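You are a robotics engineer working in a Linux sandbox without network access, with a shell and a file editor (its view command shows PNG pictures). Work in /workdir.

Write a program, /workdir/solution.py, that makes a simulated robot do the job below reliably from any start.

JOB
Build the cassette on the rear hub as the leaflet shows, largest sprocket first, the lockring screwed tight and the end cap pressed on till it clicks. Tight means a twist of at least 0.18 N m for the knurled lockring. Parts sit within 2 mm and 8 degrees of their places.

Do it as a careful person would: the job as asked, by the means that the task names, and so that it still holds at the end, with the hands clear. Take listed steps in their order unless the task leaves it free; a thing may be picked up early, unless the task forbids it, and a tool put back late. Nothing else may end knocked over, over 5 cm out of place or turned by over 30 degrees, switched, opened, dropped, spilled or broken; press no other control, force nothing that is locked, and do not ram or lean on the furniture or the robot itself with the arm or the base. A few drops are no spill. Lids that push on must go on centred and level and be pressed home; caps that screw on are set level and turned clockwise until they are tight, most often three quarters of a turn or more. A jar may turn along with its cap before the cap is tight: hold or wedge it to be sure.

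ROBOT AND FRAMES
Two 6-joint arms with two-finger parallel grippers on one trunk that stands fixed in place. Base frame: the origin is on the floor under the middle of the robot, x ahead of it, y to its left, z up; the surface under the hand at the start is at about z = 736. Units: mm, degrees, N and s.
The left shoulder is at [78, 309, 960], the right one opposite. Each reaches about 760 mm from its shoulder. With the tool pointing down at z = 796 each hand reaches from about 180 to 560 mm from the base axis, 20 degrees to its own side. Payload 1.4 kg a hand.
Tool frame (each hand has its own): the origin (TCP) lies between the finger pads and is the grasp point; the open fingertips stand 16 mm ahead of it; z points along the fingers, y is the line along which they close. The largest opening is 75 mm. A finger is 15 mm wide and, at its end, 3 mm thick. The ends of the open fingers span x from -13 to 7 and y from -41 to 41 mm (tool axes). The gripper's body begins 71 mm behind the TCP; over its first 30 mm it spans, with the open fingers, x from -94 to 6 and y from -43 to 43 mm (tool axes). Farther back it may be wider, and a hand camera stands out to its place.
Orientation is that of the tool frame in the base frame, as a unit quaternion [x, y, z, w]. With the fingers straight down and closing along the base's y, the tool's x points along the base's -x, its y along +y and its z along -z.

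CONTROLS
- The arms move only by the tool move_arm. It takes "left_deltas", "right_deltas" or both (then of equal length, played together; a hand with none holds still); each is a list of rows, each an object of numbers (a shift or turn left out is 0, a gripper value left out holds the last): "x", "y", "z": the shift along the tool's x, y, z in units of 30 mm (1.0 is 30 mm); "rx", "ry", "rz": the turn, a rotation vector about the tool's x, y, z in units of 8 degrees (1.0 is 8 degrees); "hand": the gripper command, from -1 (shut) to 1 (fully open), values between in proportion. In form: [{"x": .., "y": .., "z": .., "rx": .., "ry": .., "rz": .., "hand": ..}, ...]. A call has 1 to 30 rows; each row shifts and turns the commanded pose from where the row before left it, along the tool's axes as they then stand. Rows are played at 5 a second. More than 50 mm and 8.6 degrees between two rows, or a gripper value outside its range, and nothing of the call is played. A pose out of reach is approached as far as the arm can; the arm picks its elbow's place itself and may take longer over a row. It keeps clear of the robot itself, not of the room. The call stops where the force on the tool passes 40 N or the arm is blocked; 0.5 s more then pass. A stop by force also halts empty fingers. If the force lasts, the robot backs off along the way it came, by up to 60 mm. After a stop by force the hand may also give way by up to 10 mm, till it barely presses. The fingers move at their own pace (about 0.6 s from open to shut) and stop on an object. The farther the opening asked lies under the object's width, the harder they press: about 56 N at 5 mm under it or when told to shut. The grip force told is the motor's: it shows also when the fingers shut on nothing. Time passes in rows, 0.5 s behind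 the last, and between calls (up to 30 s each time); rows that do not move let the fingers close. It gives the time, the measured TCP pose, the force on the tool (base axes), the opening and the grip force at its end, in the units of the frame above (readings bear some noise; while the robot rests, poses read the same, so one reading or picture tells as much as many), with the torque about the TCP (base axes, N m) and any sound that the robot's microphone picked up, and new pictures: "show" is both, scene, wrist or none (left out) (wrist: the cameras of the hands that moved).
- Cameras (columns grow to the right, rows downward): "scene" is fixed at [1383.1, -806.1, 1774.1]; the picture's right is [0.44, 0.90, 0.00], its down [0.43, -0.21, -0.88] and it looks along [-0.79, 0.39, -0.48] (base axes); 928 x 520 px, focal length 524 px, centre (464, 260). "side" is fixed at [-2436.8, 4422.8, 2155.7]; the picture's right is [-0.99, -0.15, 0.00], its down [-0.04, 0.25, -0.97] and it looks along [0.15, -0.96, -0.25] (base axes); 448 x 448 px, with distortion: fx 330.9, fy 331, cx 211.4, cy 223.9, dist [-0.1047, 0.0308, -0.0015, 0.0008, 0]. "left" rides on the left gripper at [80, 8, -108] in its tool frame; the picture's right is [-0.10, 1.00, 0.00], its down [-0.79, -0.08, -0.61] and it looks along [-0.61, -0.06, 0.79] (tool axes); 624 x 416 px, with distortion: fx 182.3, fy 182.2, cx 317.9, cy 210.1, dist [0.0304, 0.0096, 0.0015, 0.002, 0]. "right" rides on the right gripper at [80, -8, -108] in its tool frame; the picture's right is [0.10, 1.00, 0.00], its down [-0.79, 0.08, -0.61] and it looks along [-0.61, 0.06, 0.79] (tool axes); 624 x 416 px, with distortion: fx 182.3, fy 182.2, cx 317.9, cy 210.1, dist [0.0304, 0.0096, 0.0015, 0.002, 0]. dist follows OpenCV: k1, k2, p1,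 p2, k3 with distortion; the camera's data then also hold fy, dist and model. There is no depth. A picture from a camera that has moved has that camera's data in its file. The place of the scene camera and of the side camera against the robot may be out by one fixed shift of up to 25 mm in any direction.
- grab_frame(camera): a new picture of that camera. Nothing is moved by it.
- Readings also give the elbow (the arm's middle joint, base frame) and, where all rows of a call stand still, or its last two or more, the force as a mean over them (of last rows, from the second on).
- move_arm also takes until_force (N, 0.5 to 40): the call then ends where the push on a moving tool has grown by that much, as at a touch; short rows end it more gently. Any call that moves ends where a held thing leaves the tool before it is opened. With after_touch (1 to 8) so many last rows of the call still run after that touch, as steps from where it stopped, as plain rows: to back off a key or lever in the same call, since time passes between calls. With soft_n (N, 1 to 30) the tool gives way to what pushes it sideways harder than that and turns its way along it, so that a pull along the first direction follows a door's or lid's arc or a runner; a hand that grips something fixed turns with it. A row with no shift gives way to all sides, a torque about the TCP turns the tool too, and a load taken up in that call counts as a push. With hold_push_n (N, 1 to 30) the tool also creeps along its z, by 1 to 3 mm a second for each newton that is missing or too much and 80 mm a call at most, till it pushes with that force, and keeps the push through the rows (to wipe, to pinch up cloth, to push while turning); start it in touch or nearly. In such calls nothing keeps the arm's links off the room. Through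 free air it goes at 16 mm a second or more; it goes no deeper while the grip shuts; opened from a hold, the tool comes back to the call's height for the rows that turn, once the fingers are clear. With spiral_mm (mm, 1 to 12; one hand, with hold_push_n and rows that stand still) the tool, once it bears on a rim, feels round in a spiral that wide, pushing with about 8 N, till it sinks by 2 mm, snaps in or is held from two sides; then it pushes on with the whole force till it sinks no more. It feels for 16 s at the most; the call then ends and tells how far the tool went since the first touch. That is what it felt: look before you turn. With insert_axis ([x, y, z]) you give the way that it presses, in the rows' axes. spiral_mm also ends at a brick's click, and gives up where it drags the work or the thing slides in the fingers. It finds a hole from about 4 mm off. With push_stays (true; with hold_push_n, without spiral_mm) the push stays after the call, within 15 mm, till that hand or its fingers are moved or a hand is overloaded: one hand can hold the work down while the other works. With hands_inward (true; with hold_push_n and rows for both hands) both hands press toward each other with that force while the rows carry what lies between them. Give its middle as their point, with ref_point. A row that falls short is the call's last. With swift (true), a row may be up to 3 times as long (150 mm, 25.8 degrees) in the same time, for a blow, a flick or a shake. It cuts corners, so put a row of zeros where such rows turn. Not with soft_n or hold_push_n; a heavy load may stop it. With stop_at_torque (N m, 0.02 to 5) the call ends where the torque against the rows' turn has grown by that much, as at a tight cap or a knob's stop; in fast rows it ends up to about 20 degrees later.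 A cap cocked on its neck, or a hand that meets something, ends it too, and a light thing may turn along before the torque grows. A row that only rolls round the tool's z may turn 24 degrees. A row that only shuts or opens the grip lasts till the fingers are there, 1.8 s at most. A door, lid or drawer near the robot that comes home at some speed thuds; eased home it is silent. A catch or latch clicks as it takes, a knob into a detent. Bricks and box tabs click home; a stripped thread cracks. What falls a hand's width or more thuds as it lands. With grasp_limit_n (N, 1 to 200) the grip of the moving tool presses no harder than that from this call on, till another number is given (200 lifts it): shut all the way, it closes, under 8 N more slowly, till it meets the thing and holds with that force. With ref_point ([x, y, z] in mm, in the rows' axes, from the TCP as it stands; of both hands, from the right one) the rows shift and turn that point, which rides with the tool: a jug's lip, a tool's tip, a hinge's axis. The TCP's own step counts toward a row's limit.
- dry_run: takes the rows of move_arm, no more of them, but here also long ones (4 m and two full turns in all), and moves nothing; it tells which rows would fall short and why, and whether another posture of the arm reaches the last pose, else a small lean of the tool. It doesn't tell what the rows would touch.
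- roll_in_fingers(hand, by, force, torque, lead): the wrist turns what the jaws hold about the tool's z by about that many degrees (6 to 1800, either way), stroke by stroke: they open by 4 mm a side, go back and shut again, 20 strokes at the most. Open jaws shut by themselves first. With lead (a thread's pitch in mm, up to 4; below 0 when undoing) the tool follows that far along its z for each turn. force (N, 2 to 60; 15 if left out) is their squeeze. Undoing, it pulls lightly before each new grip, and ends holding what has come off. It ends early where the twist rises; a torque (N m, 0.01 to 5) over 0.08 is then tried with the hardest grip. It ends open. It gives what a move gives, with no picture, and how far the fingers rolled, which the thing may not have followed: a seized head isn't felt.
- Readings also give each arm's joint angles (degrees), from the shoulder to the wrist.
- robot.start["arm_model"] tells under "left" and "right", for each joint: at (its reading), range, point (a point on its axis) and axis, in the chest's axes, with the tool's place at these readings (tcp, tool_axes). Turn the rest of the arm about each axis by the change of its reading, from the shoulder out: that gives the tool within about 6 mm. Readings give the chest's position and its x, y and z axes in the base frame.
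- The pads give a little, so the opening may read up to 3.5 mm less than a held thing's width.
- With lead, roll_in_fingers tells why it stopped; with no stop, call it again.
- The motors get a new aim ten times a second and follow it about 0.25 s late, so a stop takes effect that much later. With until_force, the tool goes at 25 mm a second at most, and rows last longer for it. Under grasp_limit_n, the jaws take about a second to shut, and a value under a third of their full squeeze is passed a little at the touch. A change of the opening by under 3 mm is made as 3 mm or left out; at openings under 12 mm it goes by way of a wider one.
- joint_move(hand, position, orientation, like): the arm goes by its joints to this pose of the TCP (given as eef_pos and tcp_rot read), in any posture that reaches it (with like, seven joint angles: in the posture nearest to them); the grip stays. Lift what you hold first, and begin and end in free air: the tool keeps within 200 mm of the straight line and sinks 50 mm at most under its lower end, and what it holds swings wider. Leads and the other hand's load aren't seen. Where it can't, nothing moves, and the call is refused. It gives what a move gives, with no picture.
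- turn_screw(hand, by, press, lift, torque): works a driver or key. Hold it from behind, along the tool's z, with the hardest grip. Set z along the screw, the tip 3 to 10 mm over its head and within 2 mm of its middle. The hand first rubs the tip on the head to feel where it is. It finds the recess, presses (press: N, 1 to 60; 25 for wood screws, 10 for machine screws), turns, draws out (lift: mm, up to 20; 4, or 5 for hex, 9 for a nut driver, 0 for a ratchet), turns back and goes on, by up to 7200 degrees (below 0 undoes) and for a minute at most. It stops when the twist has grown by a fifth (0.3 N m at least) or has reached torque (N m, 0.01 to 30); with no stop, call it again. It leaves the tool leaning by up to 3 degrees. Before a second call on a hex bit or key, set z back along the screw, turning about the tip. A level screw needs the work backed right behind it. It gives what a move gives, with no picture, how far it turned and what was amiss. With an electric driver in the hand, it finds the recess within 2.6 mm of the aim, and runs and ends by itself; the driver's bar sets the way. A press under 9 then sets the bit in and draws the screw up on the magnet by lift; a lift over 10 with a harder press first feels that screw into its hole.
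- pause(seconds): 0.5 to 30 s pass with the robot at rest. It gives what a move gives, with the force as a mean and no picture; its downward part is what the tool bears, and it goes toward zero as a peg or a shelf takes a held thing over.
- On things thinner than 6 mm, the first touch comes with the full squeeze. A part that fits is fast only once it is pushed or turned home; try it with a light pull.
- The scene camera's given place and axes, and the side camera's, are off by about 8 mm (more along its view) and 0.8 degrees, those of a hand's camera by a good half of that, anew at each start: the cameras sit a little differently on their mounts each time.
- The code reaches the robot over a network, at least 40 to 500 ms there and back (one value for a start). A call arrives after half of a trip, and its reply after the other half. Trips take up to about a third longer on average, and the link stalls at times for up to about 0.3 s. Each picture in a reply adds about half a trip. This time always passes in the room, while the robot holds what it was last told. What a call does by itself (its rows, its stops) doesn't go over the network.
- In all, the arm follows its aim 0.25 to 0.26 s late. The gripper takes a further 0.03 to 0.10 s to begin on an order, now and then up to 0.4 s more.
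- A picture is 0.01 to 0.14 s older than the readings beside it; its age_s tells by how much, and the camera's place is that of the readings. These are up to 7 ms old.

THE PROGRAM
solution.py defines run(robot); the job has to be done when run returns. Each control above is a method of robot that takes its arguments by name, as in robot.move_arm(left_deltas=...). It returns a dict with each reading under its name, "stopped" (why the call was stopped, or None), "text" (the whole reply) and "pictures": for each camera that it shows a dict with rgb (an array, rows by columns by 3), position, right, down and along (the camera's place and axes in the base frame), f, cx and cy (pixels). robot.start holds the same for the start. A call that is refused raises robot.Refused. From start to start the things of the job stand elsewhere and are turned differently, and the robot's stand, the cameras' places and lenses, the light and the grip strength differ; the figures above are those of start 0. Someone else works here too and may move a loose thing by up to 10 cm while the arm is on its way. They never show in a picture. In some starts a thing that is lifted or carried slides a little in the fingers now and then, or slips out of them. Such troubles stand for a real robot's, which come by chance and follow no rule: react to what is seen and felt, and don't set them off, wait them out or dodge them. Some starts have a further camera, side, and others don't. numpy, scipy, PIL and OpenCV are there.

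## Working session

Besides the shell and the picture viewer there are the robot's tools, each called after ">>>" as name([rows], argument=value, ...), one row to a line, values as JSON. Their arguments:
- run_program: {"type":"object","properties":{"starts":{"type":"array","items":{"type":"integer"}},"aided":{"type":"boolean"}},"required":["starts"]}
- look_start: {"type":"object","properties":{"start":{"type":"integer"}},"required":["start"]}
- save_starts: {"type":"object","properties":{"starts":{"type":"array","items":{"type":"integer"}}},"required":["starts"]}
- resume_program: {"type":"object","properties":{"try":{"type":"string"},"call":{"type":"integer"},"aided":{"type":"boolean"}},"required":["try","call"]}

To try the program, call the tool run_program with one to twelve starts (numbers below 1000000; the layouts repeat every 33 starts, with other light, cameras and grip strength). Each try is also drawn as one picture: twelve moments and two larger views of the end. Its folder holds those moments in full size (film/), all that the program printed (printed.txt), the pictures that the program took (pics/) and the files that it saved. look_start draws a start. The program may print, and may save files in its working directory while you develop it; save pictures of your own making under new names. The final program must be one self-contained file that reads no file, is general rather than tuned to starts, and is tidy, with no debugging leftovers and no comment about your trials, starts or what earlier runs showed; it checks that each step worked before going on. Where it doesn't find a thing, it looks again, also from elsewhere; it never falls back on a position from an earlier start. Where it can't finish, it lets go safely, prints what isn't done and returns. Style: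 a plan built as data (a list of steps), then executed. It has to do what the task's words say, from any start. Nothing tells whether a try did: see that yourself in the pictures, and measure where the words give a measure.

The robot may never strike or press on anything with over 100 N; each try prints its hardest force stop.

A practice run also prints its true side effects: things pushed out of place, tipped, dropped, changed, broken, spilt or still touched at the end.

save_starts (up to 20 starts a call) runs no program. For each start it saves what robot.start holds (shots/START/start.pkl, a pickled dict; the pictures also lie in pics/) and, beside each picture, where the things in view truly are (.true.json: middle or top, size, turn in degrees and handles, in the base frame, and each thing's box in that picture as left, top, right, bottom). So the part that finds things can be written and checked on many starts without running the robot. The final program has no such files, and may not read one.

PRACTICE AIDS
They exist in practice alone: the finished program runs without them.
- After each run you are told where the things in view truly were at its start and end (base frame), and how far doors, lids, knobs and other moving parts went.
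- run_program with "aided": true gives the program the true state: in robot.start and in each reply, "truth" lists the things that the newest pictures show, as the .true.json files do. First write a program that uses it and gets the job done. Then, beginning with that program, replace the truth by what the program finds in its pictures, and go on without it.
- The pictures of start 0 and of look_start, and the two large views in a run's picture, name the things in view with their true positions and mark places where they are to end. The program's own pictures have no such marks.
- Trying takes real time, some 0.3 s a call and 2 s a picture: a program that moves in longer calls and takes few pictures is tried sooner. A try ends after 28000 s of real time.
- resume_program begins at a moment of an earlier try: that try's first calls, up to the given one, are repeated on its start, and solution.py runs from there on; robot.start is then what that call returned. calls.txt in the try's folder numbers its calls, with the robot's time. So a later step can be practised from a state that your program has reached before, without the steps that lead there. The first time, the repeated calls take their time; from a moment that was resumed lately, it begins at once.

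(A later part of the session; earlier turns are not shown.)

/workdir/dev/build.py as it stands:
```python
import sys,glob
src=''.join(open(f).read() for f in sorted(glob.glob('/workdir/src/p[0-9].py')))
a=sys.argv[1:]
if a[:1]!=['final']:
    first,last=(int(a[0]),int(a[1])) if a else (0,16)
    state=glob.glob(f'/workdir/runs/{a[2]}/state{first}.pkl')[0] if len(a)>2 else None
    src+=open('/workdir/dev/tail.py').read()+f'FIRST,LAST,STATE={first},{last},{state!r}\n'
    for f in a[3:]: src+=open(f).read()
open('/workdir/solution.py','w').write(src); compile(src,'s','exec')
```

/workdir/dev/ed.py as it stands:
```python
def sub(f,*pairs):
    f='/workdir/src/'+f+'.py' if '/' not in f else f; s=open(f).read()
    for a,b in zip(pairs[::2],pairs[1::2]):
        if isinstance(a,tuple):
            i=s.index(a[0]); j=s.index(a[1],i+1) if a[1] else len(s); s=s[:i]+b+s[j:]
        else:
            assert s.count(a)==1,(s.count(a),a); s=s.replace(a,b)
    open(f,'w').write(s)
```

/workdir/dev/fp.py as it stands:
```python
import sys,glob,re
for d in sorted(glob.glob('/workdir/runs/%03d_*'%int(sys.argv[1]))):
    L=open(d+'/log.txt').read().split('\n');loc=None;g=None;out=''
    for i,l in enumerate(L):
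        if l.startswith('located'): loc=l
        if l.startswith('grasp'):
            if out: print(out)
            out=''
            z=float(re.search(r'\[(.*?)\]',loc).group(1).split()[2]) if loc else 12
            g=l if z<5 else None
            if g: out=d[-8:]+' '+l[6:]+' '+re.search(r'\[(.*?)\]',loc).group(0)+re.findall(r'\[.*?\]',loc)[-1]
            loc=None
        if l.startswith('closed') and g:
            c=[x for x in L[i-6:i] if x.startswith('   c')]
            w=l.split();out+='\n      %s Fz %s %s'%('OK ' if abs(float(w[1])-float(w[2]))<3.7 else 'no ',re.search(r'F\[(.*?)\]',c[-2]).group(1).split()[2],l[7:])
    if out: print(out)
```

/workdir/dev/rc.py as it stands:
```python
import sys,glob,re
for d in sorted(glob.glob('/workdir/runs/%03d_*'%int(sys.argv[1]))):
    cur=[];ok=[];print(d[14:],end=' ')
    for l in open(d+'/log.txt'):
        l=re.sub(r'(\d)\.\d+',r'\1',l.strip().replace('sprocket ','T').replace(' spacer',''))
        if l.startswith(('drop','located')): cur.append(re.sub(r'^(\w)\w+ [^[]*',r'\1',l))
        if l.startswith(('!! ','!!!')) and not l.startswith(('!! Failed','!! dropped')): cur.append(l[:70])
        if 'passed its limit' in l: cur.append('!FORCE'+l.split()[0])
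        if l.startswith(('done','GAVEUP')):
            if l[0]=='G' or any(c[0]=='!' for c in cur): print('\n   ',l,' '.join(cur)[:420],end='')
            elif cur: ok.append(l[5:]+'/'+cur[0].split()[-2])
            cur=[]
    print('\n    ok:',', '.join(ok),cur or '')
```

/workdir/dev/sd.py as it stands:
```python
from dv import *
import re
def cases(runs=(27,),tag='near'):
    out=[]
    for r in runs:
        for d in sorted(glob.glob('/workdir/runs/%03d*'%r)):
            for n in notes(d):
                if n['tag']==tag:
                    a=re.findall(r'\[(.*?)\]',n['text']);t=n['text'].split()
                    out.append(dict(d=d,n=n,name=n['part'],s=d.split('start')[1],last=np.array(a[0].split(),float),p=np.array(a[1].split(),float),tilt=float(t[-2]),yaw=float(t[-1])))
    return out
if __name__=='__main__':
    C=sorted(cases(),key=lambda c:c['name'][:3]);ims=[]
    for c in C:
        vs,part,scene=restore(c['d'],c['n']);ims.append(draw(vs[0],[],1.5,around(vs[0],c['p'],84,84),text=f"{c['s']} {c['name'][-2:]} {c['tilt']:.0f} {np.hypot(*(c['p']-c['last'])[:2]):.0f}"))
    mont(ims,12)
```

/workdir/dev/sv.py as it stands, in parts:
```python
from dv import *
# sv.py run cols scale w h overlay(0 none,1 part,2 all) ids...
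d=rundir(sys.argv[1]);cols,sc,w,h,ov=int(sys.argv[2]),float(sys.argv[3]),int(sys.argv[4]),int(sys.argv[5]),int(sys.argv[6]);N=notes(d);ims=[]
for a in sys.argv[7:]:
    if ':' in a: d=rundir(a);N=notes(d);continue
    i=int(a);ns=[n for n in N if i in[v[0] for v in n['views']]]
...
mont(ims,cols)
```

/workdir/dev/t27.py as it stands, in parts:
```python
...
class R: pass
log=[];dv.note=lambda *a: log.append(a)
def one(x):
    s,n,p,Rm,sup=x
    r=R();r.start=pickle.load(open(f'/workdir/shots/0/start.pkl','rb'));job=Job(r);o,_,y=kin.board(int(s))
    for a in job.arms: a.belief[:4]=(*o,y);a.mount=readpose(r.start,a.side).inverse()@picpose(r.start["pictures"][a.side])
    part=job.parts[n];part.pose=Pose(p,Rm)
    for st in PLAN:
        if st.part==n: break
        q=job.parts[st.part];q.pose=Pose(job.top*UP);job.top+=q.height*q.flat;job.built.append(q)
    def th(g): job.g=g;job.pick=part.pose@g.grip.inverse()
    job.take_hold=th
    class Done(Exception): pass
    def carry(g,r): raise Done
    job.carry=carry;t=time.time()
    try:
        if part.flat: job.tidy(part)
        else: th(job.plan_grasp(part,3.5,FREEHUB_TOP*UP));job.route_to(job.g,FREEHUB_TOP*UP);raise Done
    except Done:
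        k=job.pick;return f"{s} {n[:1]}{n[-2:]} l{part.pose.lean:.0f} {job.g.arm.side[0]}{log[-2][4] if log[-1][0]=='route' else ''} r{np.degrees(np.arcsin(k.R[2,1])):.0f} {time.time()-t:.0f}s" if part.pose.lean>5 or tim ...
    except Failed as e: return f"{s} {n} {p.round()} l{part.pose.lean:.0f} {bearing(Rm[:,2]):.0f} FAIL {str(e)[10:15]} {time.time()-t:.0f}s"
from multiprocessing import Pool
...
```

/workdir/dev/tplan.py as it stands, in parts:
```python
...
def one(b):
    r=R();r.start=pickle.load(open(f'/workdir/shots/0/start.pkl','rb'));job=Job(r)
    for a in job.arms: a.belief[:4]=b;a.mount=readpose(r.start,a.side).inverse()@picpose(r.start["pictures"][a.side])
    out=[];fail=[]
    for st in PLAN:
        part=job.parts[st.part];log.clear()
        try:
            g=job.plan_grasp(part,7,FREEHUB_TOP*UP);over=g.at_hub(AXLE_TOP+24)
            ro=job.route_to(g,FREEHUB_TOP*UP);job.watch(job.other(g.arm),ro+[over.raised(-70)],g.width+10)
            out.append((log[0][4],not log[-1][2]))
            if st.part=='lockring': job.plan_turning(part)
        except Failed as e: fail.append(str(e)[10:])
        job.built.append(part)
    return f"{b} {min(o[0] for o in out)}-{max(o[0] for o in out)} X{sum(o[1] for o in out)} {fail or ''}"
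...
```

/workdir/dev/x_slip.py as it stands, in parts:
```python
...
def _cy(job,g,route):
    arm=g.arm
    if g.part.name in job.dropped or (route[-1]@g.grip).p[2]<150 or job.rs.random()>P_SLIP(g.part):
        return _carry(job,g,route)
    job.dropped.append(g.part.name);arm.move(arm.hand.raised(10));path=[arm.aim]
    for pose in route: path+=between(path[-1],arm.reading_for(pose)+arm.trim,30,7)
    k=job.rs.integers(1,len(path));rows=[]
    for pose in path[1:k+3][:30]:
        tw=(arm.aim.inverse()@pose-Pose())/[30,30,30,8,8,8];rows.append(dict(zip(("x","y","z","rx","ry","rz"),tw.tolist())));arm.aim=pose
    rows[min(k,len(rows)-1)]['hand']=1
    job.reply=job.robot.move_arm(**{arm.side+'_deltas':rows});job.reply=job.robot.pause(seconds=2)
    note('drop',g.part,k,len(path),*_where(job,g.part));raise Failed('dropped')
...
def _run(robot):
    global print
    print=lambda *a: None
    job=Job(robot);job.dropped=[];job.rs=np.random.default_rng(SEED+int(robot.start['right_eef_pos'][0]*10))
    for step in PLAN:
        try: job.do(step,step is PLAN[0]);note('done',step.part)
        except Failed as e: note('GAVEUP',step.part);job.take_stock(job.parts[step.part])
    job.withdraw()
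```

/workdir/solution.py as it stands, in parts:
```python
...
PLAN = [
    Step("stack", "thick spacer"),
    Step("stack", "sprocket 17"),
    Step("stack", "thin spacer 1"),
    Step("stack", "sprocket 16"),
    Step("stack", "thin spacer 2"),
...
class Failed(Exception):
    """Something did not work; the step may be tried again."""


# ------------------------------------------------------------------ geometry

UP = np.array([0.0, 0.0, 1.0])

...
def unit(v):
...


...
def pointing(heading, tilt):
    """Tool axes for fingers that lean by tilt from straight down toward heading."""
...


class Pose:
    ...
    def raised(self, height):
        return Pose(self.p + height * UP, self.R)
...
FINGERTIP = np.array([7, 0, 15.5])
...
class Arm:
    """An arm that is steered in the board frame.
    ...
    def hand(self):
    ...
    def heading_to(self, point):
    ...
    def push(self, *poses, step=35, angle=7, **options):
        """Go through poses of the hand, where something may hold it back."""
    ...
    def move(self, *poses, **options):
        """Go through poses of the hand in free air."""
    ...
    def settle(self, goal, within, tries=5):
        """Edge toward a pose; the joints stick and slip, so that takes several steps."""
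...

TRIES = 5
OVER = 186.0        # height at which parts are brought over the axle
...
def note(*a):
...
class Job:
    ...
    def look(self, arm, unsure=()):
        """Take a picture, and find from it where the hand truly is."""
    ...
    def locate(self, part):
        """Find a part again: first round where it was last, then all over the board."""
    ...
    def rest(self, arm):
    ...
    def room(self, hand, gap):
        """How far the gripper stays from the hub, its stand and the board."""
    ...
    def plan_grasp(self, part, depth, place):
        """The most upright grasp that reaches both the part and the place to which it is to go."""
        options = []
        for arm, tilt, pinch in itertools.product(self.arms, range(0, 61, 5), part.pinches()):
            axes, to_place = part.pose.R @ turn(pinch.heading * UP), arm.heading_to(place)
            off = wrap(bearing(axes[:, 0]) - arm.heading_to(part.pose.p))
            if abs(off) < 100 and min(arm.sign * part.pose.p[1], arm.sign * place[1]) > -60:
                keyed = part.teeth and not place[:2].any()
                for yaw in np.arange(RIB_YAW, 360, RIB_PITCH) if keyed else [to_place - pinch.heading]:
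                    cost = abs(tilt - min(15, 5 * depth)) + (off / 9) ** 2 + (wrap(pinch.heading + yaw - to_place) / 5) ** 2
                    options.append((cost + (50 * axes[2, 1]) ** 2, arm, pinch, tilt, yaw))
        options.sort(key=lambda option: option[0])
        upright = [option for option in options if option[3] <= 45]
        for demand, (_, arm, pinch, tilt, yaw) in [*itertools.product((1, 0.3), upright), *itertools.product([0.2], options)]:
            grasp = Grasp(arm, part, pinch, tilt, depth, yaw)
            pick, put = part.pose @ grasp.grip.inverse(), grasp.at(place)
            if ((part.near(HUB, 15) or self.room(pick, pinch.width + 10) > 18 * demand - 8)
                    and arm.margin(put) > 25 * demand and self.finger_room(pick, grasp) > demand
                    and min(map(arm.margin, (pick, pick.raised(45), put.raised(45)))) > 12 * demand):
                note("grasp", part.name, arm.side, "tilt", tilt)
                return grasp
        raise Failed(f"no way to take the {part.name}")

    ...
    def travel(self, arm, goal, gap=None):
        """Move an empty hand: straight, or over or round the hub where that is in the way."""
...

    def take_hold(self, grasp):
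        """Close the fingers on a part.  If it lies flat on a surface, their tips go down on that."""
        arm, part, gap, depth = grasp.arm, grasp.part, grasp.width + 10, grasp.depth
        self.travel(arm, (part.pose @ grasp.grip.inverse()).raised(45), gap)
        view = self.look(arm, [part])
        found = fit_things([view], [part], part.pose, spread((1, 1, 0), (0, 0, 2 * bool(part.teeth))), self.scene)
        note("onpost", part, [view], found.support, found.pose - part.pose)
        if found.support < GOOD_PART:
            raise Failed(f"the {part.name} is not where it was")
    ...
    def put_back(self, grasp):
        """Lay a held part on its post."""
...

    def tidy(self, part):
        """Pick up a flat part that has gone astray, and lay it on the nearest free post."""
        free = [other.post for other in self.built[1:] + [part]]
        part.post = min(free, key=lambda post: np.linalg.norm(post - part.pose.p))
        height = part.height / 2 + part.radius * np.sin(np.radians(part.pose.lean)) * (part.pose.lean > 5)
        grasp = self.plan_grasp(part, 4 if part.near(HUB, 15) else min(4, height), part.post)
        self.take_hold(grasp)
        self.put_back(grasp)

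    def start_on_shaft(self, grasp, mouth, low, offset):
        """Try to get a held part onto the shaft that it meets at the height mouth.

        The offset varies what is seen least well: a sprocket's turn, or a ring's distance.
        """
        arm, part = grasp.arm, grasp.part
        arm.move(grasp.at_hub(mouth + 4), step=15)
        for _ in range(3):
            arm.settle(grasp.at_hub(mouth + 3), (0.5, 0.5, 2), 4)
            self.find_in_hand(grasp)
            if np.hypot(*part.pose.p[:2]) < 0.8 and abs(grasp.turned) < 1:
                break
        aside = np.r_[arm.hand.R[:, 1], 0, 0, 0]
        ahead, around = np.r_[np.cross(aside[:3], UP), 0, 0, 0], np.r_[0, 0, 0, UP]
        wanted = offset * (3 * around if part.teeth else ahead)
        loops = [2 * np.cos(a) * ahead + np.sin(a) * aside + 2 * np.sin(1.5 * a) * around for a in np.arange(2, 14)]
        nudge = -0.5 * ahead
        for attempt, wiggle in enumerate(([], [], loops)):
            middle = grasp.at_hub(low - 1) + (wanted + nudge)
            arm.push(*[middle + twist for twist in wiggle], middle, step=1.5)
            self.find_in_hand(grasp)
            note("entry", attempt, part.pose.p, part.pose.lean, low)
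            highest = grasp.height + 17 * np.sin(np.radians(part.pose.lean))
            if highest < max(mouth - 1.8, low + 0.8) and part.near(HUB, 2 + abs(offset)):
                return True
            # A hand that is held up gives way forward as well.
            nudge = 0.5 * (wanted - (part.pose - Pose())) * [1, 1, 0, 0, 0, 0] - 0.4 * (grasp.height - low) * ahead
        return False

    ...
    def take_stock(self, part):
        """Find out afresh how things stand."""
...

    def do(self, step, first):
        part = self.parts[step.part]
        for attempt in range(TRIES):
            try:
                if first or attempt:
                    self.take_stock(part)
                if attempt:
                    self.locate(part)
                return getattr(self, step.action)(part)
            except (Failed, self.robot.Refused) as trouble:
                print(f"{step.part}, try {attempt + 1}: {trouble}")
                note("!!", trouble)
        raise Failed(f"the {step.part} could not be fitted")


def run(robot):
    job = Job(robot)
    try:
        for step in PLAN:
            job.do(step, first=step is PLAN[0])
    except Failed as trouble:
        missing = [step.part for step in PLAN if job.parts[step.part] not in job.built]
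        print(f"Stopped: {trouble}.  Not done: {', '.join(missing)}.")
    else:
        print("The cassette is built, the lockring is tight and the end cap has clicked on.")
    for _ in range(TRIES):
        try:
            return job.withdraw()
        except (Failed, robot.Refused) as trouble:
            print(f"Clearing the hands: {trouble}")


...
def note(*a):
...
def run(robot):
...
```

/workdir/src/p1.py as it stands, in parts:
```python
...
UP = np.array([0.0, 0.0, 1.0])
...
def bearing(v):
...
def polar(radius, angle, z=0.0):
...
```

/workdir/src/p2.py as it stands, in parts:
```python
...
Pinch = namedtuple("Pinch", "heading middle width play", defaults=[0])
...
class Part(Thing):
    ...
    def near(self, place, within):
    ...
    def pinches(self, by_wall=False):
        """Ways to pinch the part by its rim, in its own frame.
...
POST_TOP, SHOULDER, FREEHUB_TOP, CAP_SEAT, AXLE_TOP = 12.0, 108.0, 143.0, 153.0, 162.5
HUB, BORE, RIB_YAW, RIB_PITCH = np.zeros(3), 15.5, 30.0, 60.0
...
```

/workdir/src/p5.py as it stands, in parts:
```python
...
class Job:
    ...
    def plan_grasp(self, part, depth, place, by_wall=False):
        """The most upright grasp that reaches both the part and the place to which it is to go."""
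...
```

```bash
cd /workdir/dev; sed -i 's/job.take_hold=th/job.take_hold=th;job.travel=lambda *a:None/' t27.py; OMP_NUM_THREADS=1 python t27.py | tr '|' '\n' | grep FAIL
python - <<'E'
from ed import sub
sub('/workdir/dev/x_slip.py',"k=job.rs.integers(1,len(path));rows=[]","k=job.rs.integers(1,len(path)) if job.rs.random()<.55 else job.rs.integers(2,5);rows=[]",
"job.reply=job.robot.pause(seconds=2)","arm.aim=arm.reading if job.reply['stopped'] or 'out of reach' in job.reply['text'] else arm.aim;job.reply=job.robot.pause(seconds=2)")
E
python build.py 0 16 && cat x_drop.py x_slip.py >> ../solution.py && echo "SEED=2;P_SLIP=lambda p:0.5 if p.teeth else 0.3 if p.flat else 0.8" >> ../solution.py; python -m pyflakes ../solution.py 2>&1 | head -5
```

```text
 48 end cap [-54. -75.  10.] l84 45 FAIL take  0s 
 13 sprocket 16 [ 1. 78. 13.] l21 89 FAIL take  0s 
 39 sprocket 16 [59. 42. 13.] l22 -1 FAIL take  0s 
 7 sprocket 12 [ -4. 291.  12.] l1 -117 FAIL take  0s 
 21 thin spacer 6 [ 18. -49.  20.] l0 100 FAIL take  0s 
 48 thin spacer 5 [   5. -100.    9.] l46 21 FAIL take  0s 
python3.13: No module named pyflakes
```

>>> run_program(starts=[46,21], aided=true)

```text
start 46: the program ran to its end; ended at 1664 s after 1381 calls; force stops 0; side effects: none; picture: runs/030_start46/film.png
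truly, at the start (base frame, mm): thick spacer middle [477.0, -301.0, 764.0], turned -95.0 degrees; seventeen tooth sprocket middle [621.0, 174.0, 762.0], turned -64.0 degrees; thin spacer middle [389.0, -213.0, 763.0], turned -95.0 degrees; sixteen tooth sprocket middle [430.0, 190.0, 762.0], turned -87.0 degrees; thin spacer middle [383.0, -292.0, 763.0], turned -95.0 degrees; fifteen tooth sprocket middle [518.0, 92.0, 762.0], turned -110.0 degrees; thin spacer middle [376.0, -372.0, 763.0], turned -95.0 degrees; fourteen tooth sprocket middle [414.0, 11.0, 762.0], turned -133.0 degrees; thin spacer middle [470.0, -380.0, 763.0], turned -95.0 degrees; thirteen tooth sprocket middle [605.0, -6.0, 762.0], turned -156.0 degrees; thin spacer middle [565.0, -389.0, 763.0], turned -95.0 degrees; twelve tooth sprocket middle [525.0, 182.0, 762.0], turned -179.0 degrees; thin spacer middle [572.0, -309.0, 763.0], turned -95.0 degrees; eleven tooth sprocket middle [422.0, 101.0, 762.0], turned 158.0 degrees; knurled lockring middle [484.0, -221.0, 764.0], turned -5.0 degrees
truly, at the end (base frame, mm): seventeen tooth sprocket middle [504.0, -107.0, 863.0], turned -94.0 degrees; sixteen tooth sprocket middle [504.0, -107.0, 867.0], turned -97.0 degrees; thin spacer middle [504.0, -107.0, 887.0], turned -78.0 degrees; fifteen tooth sprocket middle [504.0, -107.0, 872.0], turned -154.0 degrees; fourteen tooth sprocket middle [504.0, -107.0, 877.0], turned -156.0 degrees; thin spacer middle [504.0, -107.0, 884.0], turned -59.0 degrees; thirteen tooth sprocket middle [504.0, -107.0, 882.0], turned -155.0 degrees; twelve tooth sprocket middle [518.0, 113.0, 760.0], turned 178.0 degrees; eleven tooth sprocket middle [504.0, -107.0, 890.0], turned -97.0 degrees; knurled lockring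 middle [504.0, -107.0, 895.0], turned -7.0 degrees; axle end cap middle [504.0, -107.0, 910.0], turned 31.0 degrees; freehub stand middle [504.0, -107.0, 831.0], turned -96.0 degrees; cassette kit board middle [494.0, -107.0, 761.0], turned -95.0 degrees; folded blue t-shirt middle [637.0, -588.0, 789.0], turned -95.0 degrees; folded blue t-shirt middle [638.0, -588.0, 768.0], turned -94.0 degrees; folded blue t-shirt middle [641.0, -595.0, 747.0], turned -96.0 degrees

start 21: the program ran to its end; ended at 1275 s after 1081 calls; force stops 0; side effects: none; picture: runs/030_start21/film.png
truly, at the start (base frame, mm): thick spacer middle [399.0, -250.0, 763.0], turned -96.0 degrees; seventeen tooth sprocket middle [549.0, 223.0, 761.0], turned -65.0 degrees; thin spacer middle [312.0, -160.0, 762.0], turned -96.0 degrees; sixteen tooth sprocket middle [358.0, 242.0, 761.0], turned -88.0 degrees; thin spacer middle [304.0, -240.0, 762.0], turned -96.0 degrees; fifteen tooth sprocket middle [445.0, 143.0, 761.0], turned -111.0 degrees; thin spacer middle [296.0, -320.0, 762.0], turned -96.0 degrees; fourteen tooth sprocket middle [340.0, 63.0, 761.0], turned -134.0 degrees; thin spacer middle [391.0, -329.0, 762.0], turned -96.0 degrees; thirteen tooth sprocket middle [531.0, 44.0, 761.0], turned -157.0 degrees; thin spacer middle [485.0, -339.0, 762.0], turned -96.0 degrees; twelve tooth sprocket middle [454.0, 232.0, 761.0], turned -180.0 degrees; thin spacer middle [493.0, -259.0, 762.0], turned -96.0 degrees; eleven tooth sprocket middle [349.0, 152.0, 761.0], turned 157.0 degrees; knurled lockring middle [407.0, -170.0, 763.0], turned -6.0 degrees; axle end cap middle [501.0, -180.0, 763.0], turned -6.0 degrees
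truly, at the end (base frame, mm): seventeen tooth sprocket middle [429.0, -57.0, 862.0], turned -96.0 degrees; sixteen tooth sprocket middle [428.0, -57.0, 867.0], turned -96.0 degrees; thin spacer middle [429.0, -56.0, 889.0], turned -87.0 degrees; fifteen tooth sprocket middle [428.0, -57.0, 872.0], turned -156.0 degrees; fourteen tooth sprocket middle [429.0, -57.0, 877.0], turned -156.0 degrees; thin spacer middle [428.0, -57.0, 884.0], turned -57.0 degrees; thirteen tooth sprocket middle [429.0, -57.0, 881.0], turned -156.0 degrees; twelve tooth sprocket middle [429.0, -57.0, 886.0], turned 144.0 degrees; eleven tooth sprocket middle [428.0, -57.0, 891.0], turned 143.0 degrees; knurled lockring middle [429.0, -57.0, 894.0], turned -11.0 degrees; axle end cap middle [429.0, -57.0, 909.0], turned 21.0 degrees; freehub stand middle [429.0, -57.0, 830.0], turned -96.0 degrees; cassette kit board middle [419.0, -56.0, 760.0], turned -96.0 degrees; folded blue t-shirt middle [554.0, -539.0, 788.0], turned -96.0 degrees; folded blue t-shirt middle [556.0, -539.0, 767.0], turned -95.0 degrees; cassette leaflet middle [712.0, -210.0, 869.0], turned -95.0 degrees
```

```bash
cd /workdir/dev; python rc.py 30 | cut -c1-600; python fp.py 30 | cut -c1-110 | head -50
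```

```text
030_start21 
    ok: thick/0, T17/0, thin 2/0, thin 3/28, lockring/7, end cap/0 
030_start46 
    GAVEUP T12 d[-3 213 11] 24 178 l[-4 214 10] 24 true [-3 213 11] 24 178 !! no way to take the T12 l[-4 214 10] 24 true [-3 213 11] 24 178 !! no way to take the T12 l[-4 214 11] 24 true [-3 213 11] 24 178 !! no way to take the T12 l[-4 214 10] 24 true [-3 213 11] 24 178 !! no way to take the T12
    done T11 d[-48 153 -0] 0 160 l[-49 154 0] 0 true [-48 153 -0] 0 160 l[-9 240 6] 15 true [-9 239 7] 15 172 !! no way to take the T11 l[-9 240 6] 14 true [-9 239 7] 15 172 !! the board is not where it was l[-18 242 5] 11 true [-17 241 6] 13 153 l[-7 197 17] 17 true [-6 196 17] 18 -144
    ok: T17/0, thin 1/0, T15/157, lockring/0, end cap/0 
_start21 thick spacer right tilt 15 [37.7 -109.3 0.5][37.7 -109.1 0.6]
      OK  Fz 5.0 39.70 41.00 44.60 [-0.5 -0.3 -0.7 -0.0 -0.1 0.0]
_start21 sprocket 17 right tilt 5 [-118.2 16.7 0.1][-118.7 16.8 -0.0]
      no  Fz 7.5 4.60 20.94 0.70 [0.7 4.2 2.0 1.1 -0.5 -1.0]
      OK  Fz 8.4 20.30 20.94 49.90 [-0.1 -1.9 -0.7 -0.3 -0.6 0.1]
_start21 thin spacer 2 right tilt 5 [-45.9 -228.9 0.5][-45.6 -229.1 0.4]
      OK  Fz 7.7 40.00 41.00 44.90 [0.2 -2.4 -1.2 -0.3 -0.0 0.1]
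_start21 end cap right tilt 15 [88.4 -62.7 -0.7][88.3 -62.8 0.4]
      OK  Fz 1.5 19.70 20.80 46.30 [-0.4 0.5 0.8 -0.0 -0.2 0.0]
_start46 sprocket 17 left tilt 30 [99.1 223.9 0.8][91.5 227.2 -0.0]
      no  Fz 5.9 4.50 20.94 0.00 [2.5 -2.6 1.4 -0.8 -1.0 -0.3]
      no  Fz 4.7 16.50 20.94 58.20 [-1.1 1.1 -0.2 0.1 0.0 0.3]
_start46 thin spacer 1 right tilt 20 [-96.8 -63.0 0.1][-93.5 -67.1 0.4]
      OK  Fz 4.0 39.60 41.00 52.00 [-3.0 2.4 -0.5 0.6 0.2 0.3]
_start46 sprocket 11 left tilt 10 [-49.0 154.3 0.1][-48.7 153.7 -0.0]
      OK  Fz 7.1 6.90 8.92 57.80 [0.8 0.3 0.5 0.2 -0.4 -0.0]
_start46 end cap right tilt 20 [37.9 -111.8 -1.3][37.0 -112.9 0.4]
      OK  Fz 1.5 19.80 20.80 50.00 [0.3 0.9 0.0 0.0 -0.2 -0.1]
```

```bash
cd /workdir/runs/030_start46; n=$(grep -n "drop sprocket 11" log.txt | cut -d: -f1); tail -n +$n log.txt | awk '/^grasp/{p=1} /^!!/{print; p=0} /^stray/{p=0} /^located/{print} p' | head -90 | cut -c1-170 | grep -v " 1r .*g[0-9.]*/0  $"
```

```text
!! Failed('dropped')
!! dropped
located sprocket 11 [-49.0 154.3 0.1] 0.93 true [-48.7 153.7 -0.0] 0 160.01
grasp sprocket 11 left tilt 10
   c878 t1018 r 5r  p[369.2 -395.9 944.6] F[-3.6 -0.1 -1.3] M[0.03, 0.04, -0.05] g19.8/0  
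   c879 t1020 l 7r  p[484.4 59.2 815.6] F[-4.8 2.9 -0.1] M[0.02, 0.01, 0.06] g19.2/0  
look left #304 0.61 [-0.3 -0.9 0.2 -0.2 0.2 -0.1]
onpost sprocket 11 (#304) 0.77 [0.1 0.0 0.0 0.0 -0.0 0.1]
   c881 t1022 l 5r  p[481.3 59.9 776.2] F[-0.2 -0.4 1.0] M[0.04, 0.01, -0.02] g19.2/0  
look left #305 0.64 [0.4 0.6 0.1 -0.1 -0.1 0.1]
   c889 t1029 l 5r  p[479.7 57.0 766.8] F[-0.3 0.2 7.1] M[0.11, 0.04, 0.0] g19.2/0  
   c890 t1030 l 1r  p[481.0 57.5 766.7] F[-3.3 3.0 7.1] M[-0.03, 0.05, 0.05] g6.9/58  
look left #306 0.58 [0.3 -0.1 1.0 0.0 -0.0 -0.1]
closed 6.90 8.92 57.80 [0.8 0.3 0.5 0.2 -0.4 -0.0]
route [-5.0 200.0 -5.0 200.0]
   c892 t1032 l 3r  p[481.0 57.5 772.0] F[0.6 -0.4 -2.3] M[0.04, -0.05, 0.0] g6.9/58  
   c893 t1034 l 8r  p[528.4 100.1 808.8] F[-0.5 0.5 0.8] M[-0.05, -0.04, -0.02] g6.9/58  
look left #307 0.56 [-0.7 -1.2 -1.1 -0.4 0.3 0.0]
look right #308 0.68 [-0.5 -0.5 -0.6 0.3 -0.2 0.0]
held sprocket 11 (#307,#308) (0.73,0.70,0.73,0.40) 0 [-5.2 198.3 39.3 -0.6 0.2] 12.19 slip [1.8 0.0 1.4 1.0 0.0 5.4]
   c896 t1036 l 3r  p[527.9 101.7 797.6] F[1.1 -0.5 1.4] M[0.0, 0.0, -0.03] g6.9/58  
   c897 t1036 l 1r  p[527.8 101.7 797.6] F[0.1 0.5 1.3] M[-0.03, 0.01, -0.04] g6.9/58  
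   c898 t1037 l 1r  p[527.2 102.3 797.2] F[1.6 -1.0 -0.4] M[-0.05, 0.03, -0.05] g6.9/58  
   c899 t1038 l 1r  p[525.4 103.2 795.4] F[5.1 -2.5 -0.4] M[-0.04, 0.06, -0.03] g6.9/58  
   c900 t1039 l 1r  p[528.5 103.2 797.8] F[-3.3 1.0 -1.0] M[-0.03, 0.0, -0.03] g6.9/58  
look left #309 0.60 [-0.9 -1.8 -0.5 0.1 0.1 -0.2]
look right #310 0.68 [-0.0 0.0 -0.0 0.0 -0.0 -0.0]
held sprocket 11 (#309,#310) (0.73,0.73,0.73,0.39) 0 [-4.2 198.8 27.4 0.1 -0.0] 17.70 slip [1.6 -0.0 1.5 0.0 -0.0 0.1]
   c903 t1041 l 3r  p[527.9 106.0 788.1] F[3.4 -1.5 -0.8] M[0.05, 0.06, -0.01] g6.9/58  
   c904 t1042 l 1r  p[527.7 106.0 787.7] F[2.1 -1.4 1.0] M[0.0, 0.0, -0.02] g6.9/58  
   c905 t1042 l 1r  p[526.7 105.6 786.1] F[8.1 -3.5 -1.7] M[0.02, 0.07, -0.03] g6.9/58  
   c906 t1043 l 1r  p[528.3 105.5 787.1] F[-3.3 0.6 -0.4] M[0.0, -0.02, -0.03] g6.9/58  
   c907 t1044 l 3r  p[528.3 105.5 784.3] F[-1.4 0.1 2.9] M[0.05, 0.06, 0.0] g6.9/58  
   c909 t1047 l 4r  p[529.2 105.7 820.0] F[0.6 -0.6 -2.3] M[-0.02, -0.01, -0.02] g18.9/0  
   c910 t1049 l 7r  p[519.4 88.3 834.9] F[-3.9 2.4 -1.1] M[-0.04, -0.05, 0.07] g75.0/0  
look left #311 0.54 [0.4 2.3 -0.7 0.2 0.0 0.3]
   c912 t1052 l 8r  p[411.7 110.8 956.0] F[0.0 1.0 -2.0] M[-0.03, -0.01, -0.04] g75.0/0  
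   c913 t1054 l 7r  p[517.8 85.3 838.7] F[-5.8 2.1 -1.0] M[-0.01, -0.04, -0.02] g75.0/0  
look left #312 0.54 [-0.5 -1.7 1.1 -0.1 -0.2 -0.4]
   c915 t1056 l 7r  p[416.3 109.1 955.7] F[2.7 -2.1 0.2] M[0.01, -0.01, 0.04] g75.0/0  
located sprocket 11 [-9.4 240.3 6.2] 15.08 true [-9.0 239.5 7.0] 15 172.01
!! Failed('no way to take the sprocket 11')
!! no way to take the sprocket 11
located sprocket 11 [-9.6 240.3 6.6] 14.70 true [-9.0 239.5 7.0] 15 172.01
grasp sprocket 11 left tilt 15
   c942 t1104 r 5r  p[366.6 -395.0 948.5] F[-2.6 2.0 -2.6] M[-0.02, -0.03, 0.0] g19.8/0  
   c943 t1107 l 12r  p[500.5 143.9 814.5] F[-3.8 1.4 0.1] M[0.03, -0.01, -0.01] g18.6/0  
look left #323 0.52 [0.0 -0.3 0.3 0.3 -0.2 -0.0]
onpost sprocket 11 (#323) 0.72 [0.1 -0.0 0.0 0.0 -0.0 -0.2]
   c945 t1109 l 5r  p[498.4 144.3 779.6] F[0.1 0.4 1.4] M[0.07, 0.03, -0.03] g18.6/0  
look left #324 0.54 [0.6 0.4 0.4 0.0 0.0 0.0]
   c950 t1113 l 3r  p[498.6 143.7 769.8] F[-0.8 0.9 3.8] M[0.06, 0.04, 0.01] g18.6/0  
   c955 t1117 l 1r  p[497.8 142.1 768.9] F[-5.6 2.3 9.3] M[0.04, 0.09, 0.02] g18.6/1  
   c956 t1118 l 1r  p[496.5 142.4 767.9] F[-2.5 1.7 6.2] M[0.0, 0.09, -0.02] g6.9/58  
look left #325 0.47 [0.8 1.8 1.3 -0.1 -0.1 0.3]
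closed 6.90 8.92 57.60 [-1.0 1.1 1.4 -0.4 0.2 0.2]
   c965 t1125 l 1r  p[498.7 139.9 767.0] F[-2.7 1.8 12.2] M[0.03, 0.02, 0.0] g6.9/58  
look left #326 0.44 [0.3 -0.3 1.0 -0.2 -0.1 0.1]
closed 6.90 8.92 58.40 [1.7 -1.5 1.4 -0.4 -0.6 0.1]
   c974 t1133 l 1r  p[498.9 140.2 766.5] F[1.3 0.3 15.9] M[-0.03, 0.09, -0.03] g6.9/58  
look left #327 0.46 [0.5 -0.7 0.5 -0.0 -0.2 -0.1]
closed 6.90 8.92 58.00 [2.5 -1.9 1.3 -0.4 -0.7 0.0]
```

```bash
cd /workdir/dev; grep -E "c90[789] " ../runs/030_start46/log.txt | cut -c1-250; OMP_NUM_THREADS=1 python sv.py 30:46 4 2 140 130 1 306 309 311 326
```

```text
   c907 t1044 l 3r  p[528.3 105.5 784.3] F[-1.4 0.1 2.9] M[0.05, 0.06, 0.0] g6.9/58  
   c908 t1045 l 1r  p[528.8 105.3 783.2] F[-4.9 2.1 1.3] M[0.0, 0.02, -0.01] g18.9/0  
   c909 t1047 l 4r  p[529.2 105.7 820.0] F[0.6 -0.6 -2.3] M[-0.02, -0.01, -0.02] g18.9/0  
```

View /workdir/v/a.png

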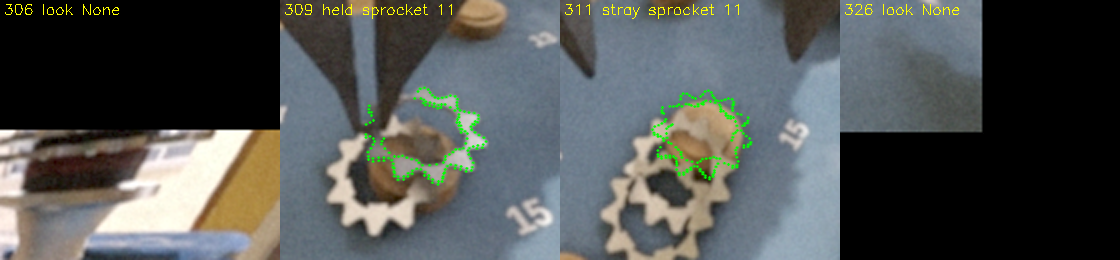

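```bash
cd /workdir/dev; cat > e45.py <<'E'
from ed import sub
sub('p2',('    def pinches(self, by_wall','BOARD ='),'''    def pinches(self):
        """Ways to pinch the part by its rim, in its own frame.  A sprocket is held by two teeth."""
        level = max(self.height / 2, self.height - 3)
        if not self.teeth:
            return [Pinch(heading, level * UP, 2 * self.radius) for heading in range(0, 360, 10)]
        tips = polar(self.radius, np.arange(self.teeth) * 360 / self.teeth, level)
        return [Pinch(bearing(a - b) - 90, (a + b) / 2, np.linalg.norm(a - b))
                for skip in {self.teeth // 2, (self.teeth + 1) // 2}
                for a, b in zip(tips, np.roll(tips, skip, axis=0))]

    def wall_pinches(self):
        """Ways to pinch a sprocket between a tooth and its bore; a finger may sink in beside them."""
        middle, width = (self.radius + BORE) / 2, self.radius - BORE
        return [Pinch(angle + side, polar(middle, angle, self.height / 2), width, play=7)
                for angle in np.linspace(0, 360, self.teeth, endpoint=False) for side in (-90, 90)]


''')
sub('p5','def plan_grasp(self, part, depth, place, by_wall=False):','def plan_grasp(self, part, depth, place, pinches):',
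'range(0, 61, 5), part.pinches(by_wall))','range(0, 61, 5), pinches)',
'self.plan_grasp(part, depth, FREEHUB_TOP * UP)','self.plan_grasp(part, depth, FREEHUB_TOP * UP, part.pinches())',
'self.plan_grasp(part, 6, part.pose.p)','self.plan_grasp(part, 6, part.pose.p, part.pinches())',
'''                    options.append((cost + (50 * axes[2, 1]) ** 2, arm, pinch, tilt, yaw))
''','''                    cost += (50 * axes[2, 1]) ** 2 + 5 * pinch.play * np.sign(depth - 2)
                    options.append((cost, arm, pinch, tilt, yaw))
''',
'''        on_hub = part.near(HUB, 15)
        grasp = self.plan_grasp(part, 4 if on_hub else min(4, height), part.post, by_wall=not on_hub)
''','''        if part.near(HUB, 15):
            grasp = self.plan_grasp(part, 4, part.post, part.pinches())
        else:
            grasp = self.plan_grasp(part, min(4, height), part.post, part.pinches() + part.wall_pinches())
''')
E
python e45.py; sed -i 's/plan_grasp(part,3.5,FREEHUB_TOP\*UP)/plan_grasp(part,3.5,FREEHUB_TOP*UP,part.pinches())/' t27.py; sed -i 's/plan_grasp(part,7,FREEHUB_TOP\*UP)/plan_grasp(part,7,FREEHUB_TOP*UP,part.pinches())/' tplan*.py; OMP_NUM_THREADS=1 python t27.py | tr '|' '\n' | grep -E "FAIL| [1-9][0-9]*s"
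```

```text
 48 end cap [-54. -75.  10.] l84 45 FAIL take  0s 
 13 sprocket 16 [ 1. 78. 13.] l21 89 FAIL take  0s 
 39 sprocket 16 [59. 42. 13.] l22 -1 FAIL take  0s 
 89 s17 l0 r5 r0 4s 
 21 thin spacer 6 [ 18. -49.  20.] l0 100 FAIL take  0s 
 48 thin spacer 5 [   5. -100.    9.] l46 21 FAIL take  0s 
```

```bash
cd /workdir/dev; cat > e46.py <<'E'
from ed import sub
sub('p5',('    def tidy(self, part):','    def start_on_shaft'),'''    def draw_out(self, part):
        """Hook the shut fingertips into a part's bore and draw it off whatever it lies on."""
        tip = part.pose.p - (0.5 + part.pose.lean / 6) * UP
        away = 40 * unit((part.pose.R[:, 2] + unit(tip) / 5) * [1, 1, 0])
        for tilt, aside, arm in itertools.product((15, 30, 45), (0, -30, 30, -60, 60), self.arms):
            axes = pointing(arm.heading_to(tip) + aside, tilt)
            hook, end = (Pose(place - axes @ FINGERTIP, axes) for place in (tip, tip + away))
            margin = min(map(arm.margin, (hook, hook.raised(45), end, end.raised(45))))
            if margin > 3 and self.room(hook, 0) > -3 and arm.sign * tip[1] > -60:
                self.make_way(arm)
                self.travel(arm, hook.raised(35), 0)
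                self.look(arm, [part])
                arm.settle(hook.raised(15), 1.5)
                arm.push(hook, end, step=4, until_force=12)
                arm.move(arm.hand.raised(45))
                note("drawn", arm.side, tilt, aside)
                return

    def tidy(self, part):
        """Pick up a flat part that has gone astray, and lay it on the nearest free post."""
        free = [other.post for other in self.built[1:] + [part]]
        part.post = min(free, key=lambda post: np.linalg.norm(post - part.pose.p))
        depth, pinches = 4, part.pinches()
        if not part.near(HUB, 15):
            lift = part.radius * np.sin(np.radians(part.pose.lean)) if part.pose.lean > 5 else 0
            depth, pinches = min(depth, part.height / 2 + lift), pinches + part.wall_pinches()
        grasp = self.plan_grasp(part, depth, part.post, pinches)
        self.make_way(grasp.arm)
        self.take_hold(grasp)
        self.put_back(grasp)

''',
'''    def take_hold(self''','''    def make_way(self, arm):
        other = self.other(arm)
        self.travel(other, self.rest(other, 300))

    def take_hold(self''',
'''raise Failed(f"no way to take''','''raise OutOfReach(f"no way to take''',
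('    def do(self','def run(robot)'),'''    def attempt(self, step, again):
        part = self.parts[step.part]
        if again or step is PLAN[0]:
            self.take_stock(part)
        if again:
            self.locate(part)
        try:
            getattr(self, step.action)(part)
        except OutOfReach:
            if again and not part.near(HUB, 15):
                self.draw_out(part)
            raise

    def do(self, step):
        for count in range(TRIES):
            try:
                return self.attempt(step, again=count > 0)
            except (Failed, self.robot.Refused) as trouble:
                print(f"{step.part}, attempt {count + 1}: {trouble}")
                note("!!", trouble)
        raise Failed(f"the {step.part} could not be fitted")


''','job.do(step, first=step is PLAN[0])','job.do(step)','TRIES = 5','TRIES = 7')
sub('p1','''may be tried again."""
''','''may be tried again."""


class OutOfReach(Failed):
    """A part lies so that the fingers cannot get round it."""
''')
sub('/workdir/dev/x_slip.py','job.do(step,step is PLAN[0])','job.do(step)',
'k=job.rs.integers(1,len(path)) if job.rs.random()<.55 else job.rs.integers(2,5)','k=PICK(job.rs,len(path))')
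sub('/workdir/dev/t27.py','    except Failed as e: return f"','''    except Failed as e:
        job.look=lambda *a:None;Arm.settle=Arm.push=Arm.move=lambda *a,**k:None;log.append(0);job.draw_out(part)
        return f"{log[-1]} ''')
E
python e46.py; OMP_NUM_THREADS=1 python t27.py | tr '|' '\n' | grep -E "FAIL"
python build.py 0 8 && cat x_drop.py x_slip.py >> ../solution.py && echo "SEED=3;P_SLIP=lambda p:0.85;PICK=lambda rs,n:n-rs.integers(2,6)" >> ../solution.py
```

```text
 ('drawn', 'right', 30, 0) 48 end cap [-54. -75.  10.] l84 45 FAIL take  0s 
 ('drawn', 'left', 30, -60) 13 sprocket 16 [ 1. 78. 13.] l21 89 FAIL take  0s 
 ('drawn', 'left', 45, -60) 39 sprocket 16 [59. 42. 13.] l22 -1 FAIL take  0s 
 0 21 thin spacer 6 [ 18. -49.  20.] l0 100 FAIL take  0s 
 ('drawn', 'right', 30, 0) 48 thin spacer 5 [   5. -100.    9.] l46 21 FAIL take  0s 
```

>>> run_program(starts=[13,39,24], aided=true)

```text
start 13: the program ran to its end; ended at 1484 s after 1207 calls; force stops 1, the hardest at 45 N; side effects: none; picture: runs/031_start13/film.png
truly, at the start (base frame, mm): thick spacer middle [477.0, -301.0, 767.0], turned -95.0 degrees; seventeen tooth sprocket middle [621.0, 174.0, 766.0], turned -64.0 degrees; thin spacer middle [390.0, -213.0, 766.0], turned -95.0 degrees; sixteen tooth sprocket middle [430.0, 190.0, 766.0], turned -87.0 degrees; thin spacer middle [383.0, -292.0, 766.0], turned -95.0 degrees; fifteen tooth sprocket middle [518.0, 92.0, 766.0], turned -110.0 degrees; thin spacer middle [376.0, -372.0, 766.0], turned -95.0 degrees; fourteen tooth sprocket middle [414.0, 11.0, 766.0], turned -133.0 degrees; thin spacer middle [470.0, -380.0, 766.0], turned -95.0 degrees; thirteen tooth sprocket middle [605.0, -6.0, 766.0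], turned -156.0 degrees; thin spacer middle [565.0, -389.0, 766.0], turned -95.0 degrees; twelve tooth sprocket middle [525.0, 182.0, 766.0], turned -179.0 degrees; thin spacer middle [572.0, -309.0, 766.0], turned -95.0 degrees; eleven tooth sprocket middle [422.0, 101.0, 766.0], turned 158.0 degrees; knurled lockring middle [484.0, -221.0, 767.0], turned -5.0 degrees; axle end cap middle [579.0, -229.0, 767.0], turned -5.0 degrees
truly, at the end (base frame, mm): thick spacer middle [502.0, -113.0, 863.0], turned -23.0 degrees; seventeen tooth sprocket middle [506.0, -32.0, 754.0], turned 72.0 degrees; sixteen tooth sprocket middle [502.0, -112.0, 869.0], turned -151.0 degrees; thin spacer middle [383.0, -292.0, 766.0], turned -95.0 degrees; fifteen tooth sprocket middle [502.0, -113.0, 874.0], turned -152.0 degrees; fourteen tooth sprocket middle [502.0, -112.0, 879.0], turned -152.0 degrees; thin spacer middle [470.0, -380.0, 766.0], turned -95.0 degrees; thirteen tooth sprocket middle [605.0, -6.0, 766.0], turned -156.0 degrees; twelve tooth sprocket middle [525.0, 182.0, 766.0], turned -179.0 degrees; thin spacer middle [572.0, -309.0, 766.0], turned -95.0 degrees; eleven tooth sprocket middle [422.0, 101.0, 766.0], turned 158.0 degrees; knurled lockring middle [485.0, -222.0, 767.0], turned -8.0 degrees; axle end cap middle [580.0, -230.0, 767.0], turned -3.0 degrees; freehub stand middle [502.0, -112.0, 834.0], turned -92.0 degrees; cassette kit board middle [494.0, -106.0, 764.0], turned -95.0 degrees; folded blue t-shirt middle [637.0, -588.0, 793.0], turned -95.0 degrees

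start 39: the program ran to its end; ended at 1375 s after 978 calls; force stops 0; side effects: none; picture: runs/031_start39/film.png
truly, at the start (base frame, mm): thick spacer middle [382.0, -51.0, 758.0], turned -84.0 degrees; seventeen tooth sprocket middle [434.0, 442.0, 757.0], turned -53.0 degrees; thin spacer middle [279.0, 19.0, 758.0], turned -84.0 degrees; sixteen tooth sprocket middle [243.0, 422.0, 757.0], turned -76.0 degrees; thin spacer middle [288.0, -61.0, 758.0], turned -84.0 degrees; fifteen tooth sprocket middle [348.0, 343.0, 757.0], turned -99.0 degrees; thin spacer middle [296.0, -140.0, 758.0], turned -84.0 degrees; fourteen tooth sprocket middle [261.0, 243.0, 757.0], turned -122.0 degrees; thin spacer middle [390.0, -131.0, 758.0], turned -84.0 degrees; thirteen tooth sprocket middle [452.0, 263.0, 757.0], turned -145.0 degrees; thin spacer middle [485.0, -121.0, 758.0], turned -84.0 degrees; twelve tooth sprocket middle [338.0, 432.0, 757.0], turned -168.0 degrees; thin spacer middle [477.0, -41.0, 758.0], turned -84.0 degrees; eleven tooth sprocket middle [252.0, 333.0, 757.0], turned 169.0 degrees; knurled lockring middle [374.0, 29.0, 759.0], turned 6.0 degrees; axle end cap middle [468.0, 38.0, 759.0], turned 6.0 degrees
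truly, at the end (base frame, mm): seventeen tooth sprocket middle [372.0, 144.0, 857.0], turned -24.0 degrees; sixteen tooth sprocket middle [372.0, 144.0, 862.0], turned -84.0 degrees; thin spacer middle [288.0, -61.0, 758.0], turned -84.0 degrees; fifteen tooth sprocket middle [372.0, 144.0, 864.0], turned -144.0 degrees; thin spacer middle [302.0, 157.0, 746.0], turned 38.0 degrees; fourteen tooth sprocket middle [372.0, 144.0, 866.0], turned 156.0 degrees; thin spacer middle [390.0, -131.0, 758.0], turned -84.0 degrees; thirteen tooth sprocket middle [452.0, 263.0, 757.0], turned -145.0 degrees; thin spacer middle [397.0, 100.0, 766.0], turned -55.0 degrees; twelve tooth sprocket middle [338.0, 432.0, 757.0], turned -168.0 degrees; thin spacer middle [477.0, -41.0, 758.0], turned -84.0 degrees; eleven tooth sprocket middle [252.0, 333.0, 757.0], turned 169.0 degrees; knurled lockring middle [374.0, 29.0, 759.0], turned 6.0 degrees; axle end cap middle [469.0, 38.0, 759.0], turned 6.0 degrees; freehub stand middle [372.0, 144.0, 826.0], turned -84.0 degrees; cassette kit board middle [362.0, 143.0, 756.0], turned -84.0 degrees

start 24: the program ran to its end; ended at 1766 s after 1229 calls; force stops 0; side effects: none; picture: runs/031_start24/film.png
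truly, at the start (base frame, mm): thick spacer middle [499.0, -177.0, 776.0], turned -95.0 degrees; seventeen tooth sprocket middle [641.0, 298.0, 774.0], turned -64.0 degrees; thin spacer middle [411.0, -89.0, 775.0], turned -95.0 degrees; sixteen tooth sprocket middle [449.0, 314.0, 774.0], turned -87.0 degrees; thin spacer middle [405.0, -169.0, 775.0], turned -95.0 degrees; fifteen tooth sprocket middle [538.0, 217.0, 774.0], turned -110.0 degrees; thin spacer middle [398.0, -249.0, 775.0], turned -95.0 degrees; fourteen tooth sprocket middle [435.0, 135.0, 774.0], turned -133.0 degrees; thin spacer middle [493.0, -256.0, 775.0], turned -95.0 degrees; thirteen tooth sprocket middle [626.0, 119.0, 774.0], turned -156.0 degrees; thin spacer middle [587.0, -264.0, 775.0], turned -95.0 degrees; twelve tooth sprocket middle [545.0, 306.0, 774.0], turned -179.0 degrees; thin spacer middle [594.0, -184.0, 775.0], turned -95.0 degrees; eleven tooth sprocket middle [442.0, 224.0, 774.0], turned 158.0 degrees; knurled lockring middle [506.0, -97.0, 776.0], turned -5.0 degrees; axle end cap middle [601.0, -105.0, 776.0], turned -5.0 degrees
truly, at the end (base frame, mm): seventeen tooth sprocket middle [537.0, 14.0, 875.0], turned -84.0 degrees; sixteen tooth sprocket middle [537.0, 13.0, 880.0], turned -145.0 degrees; thin spacer middle [405.0, -169.0, 775.0], turned -95.0 degrees; fifteen tooth sprocket middle [537.0, 14.0, 884.0], turned -85.0 degrees; fourteen tooth sprocket middle [537.0, 14.0, 889.0], turned 156.0 degrees; thin spacer middle [493.0, -256.0, 775.0], turned -95.0 degrees; thirteen tooth sprocket middle [626.0, 119.0, 774.0], turned -156.0 degrees; twelve tooth sprocket middle [545.0, 306.0, 774.0], turned -179.0 degrees; thin spacer middle [594.0,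 -184.0, 775.0], turned -95.0 degrees; eleven tooth sprocket middle [442.0, 224.0, 774.0], turned 158.0 degrees; knurled lockring middle [505.0, -97.0, 776.0], turned -3.0 degrees; axle end cap middle [601.0, -105.0, 776.0], turned -5.0 degrees; freehub stand middle [537.0, 13.0, 843.0], turned -84.0 degrees; cassette kit board middle [515.0, 18.0, 773.0], turned -95.0 degrees; folded blue t-shirt middle [660.0, -463.0, 801.0], turned -95.0 degrees; folded blue t-shirt middle [662.0, -463.0, 780.0], turned -93.0 degrees
```

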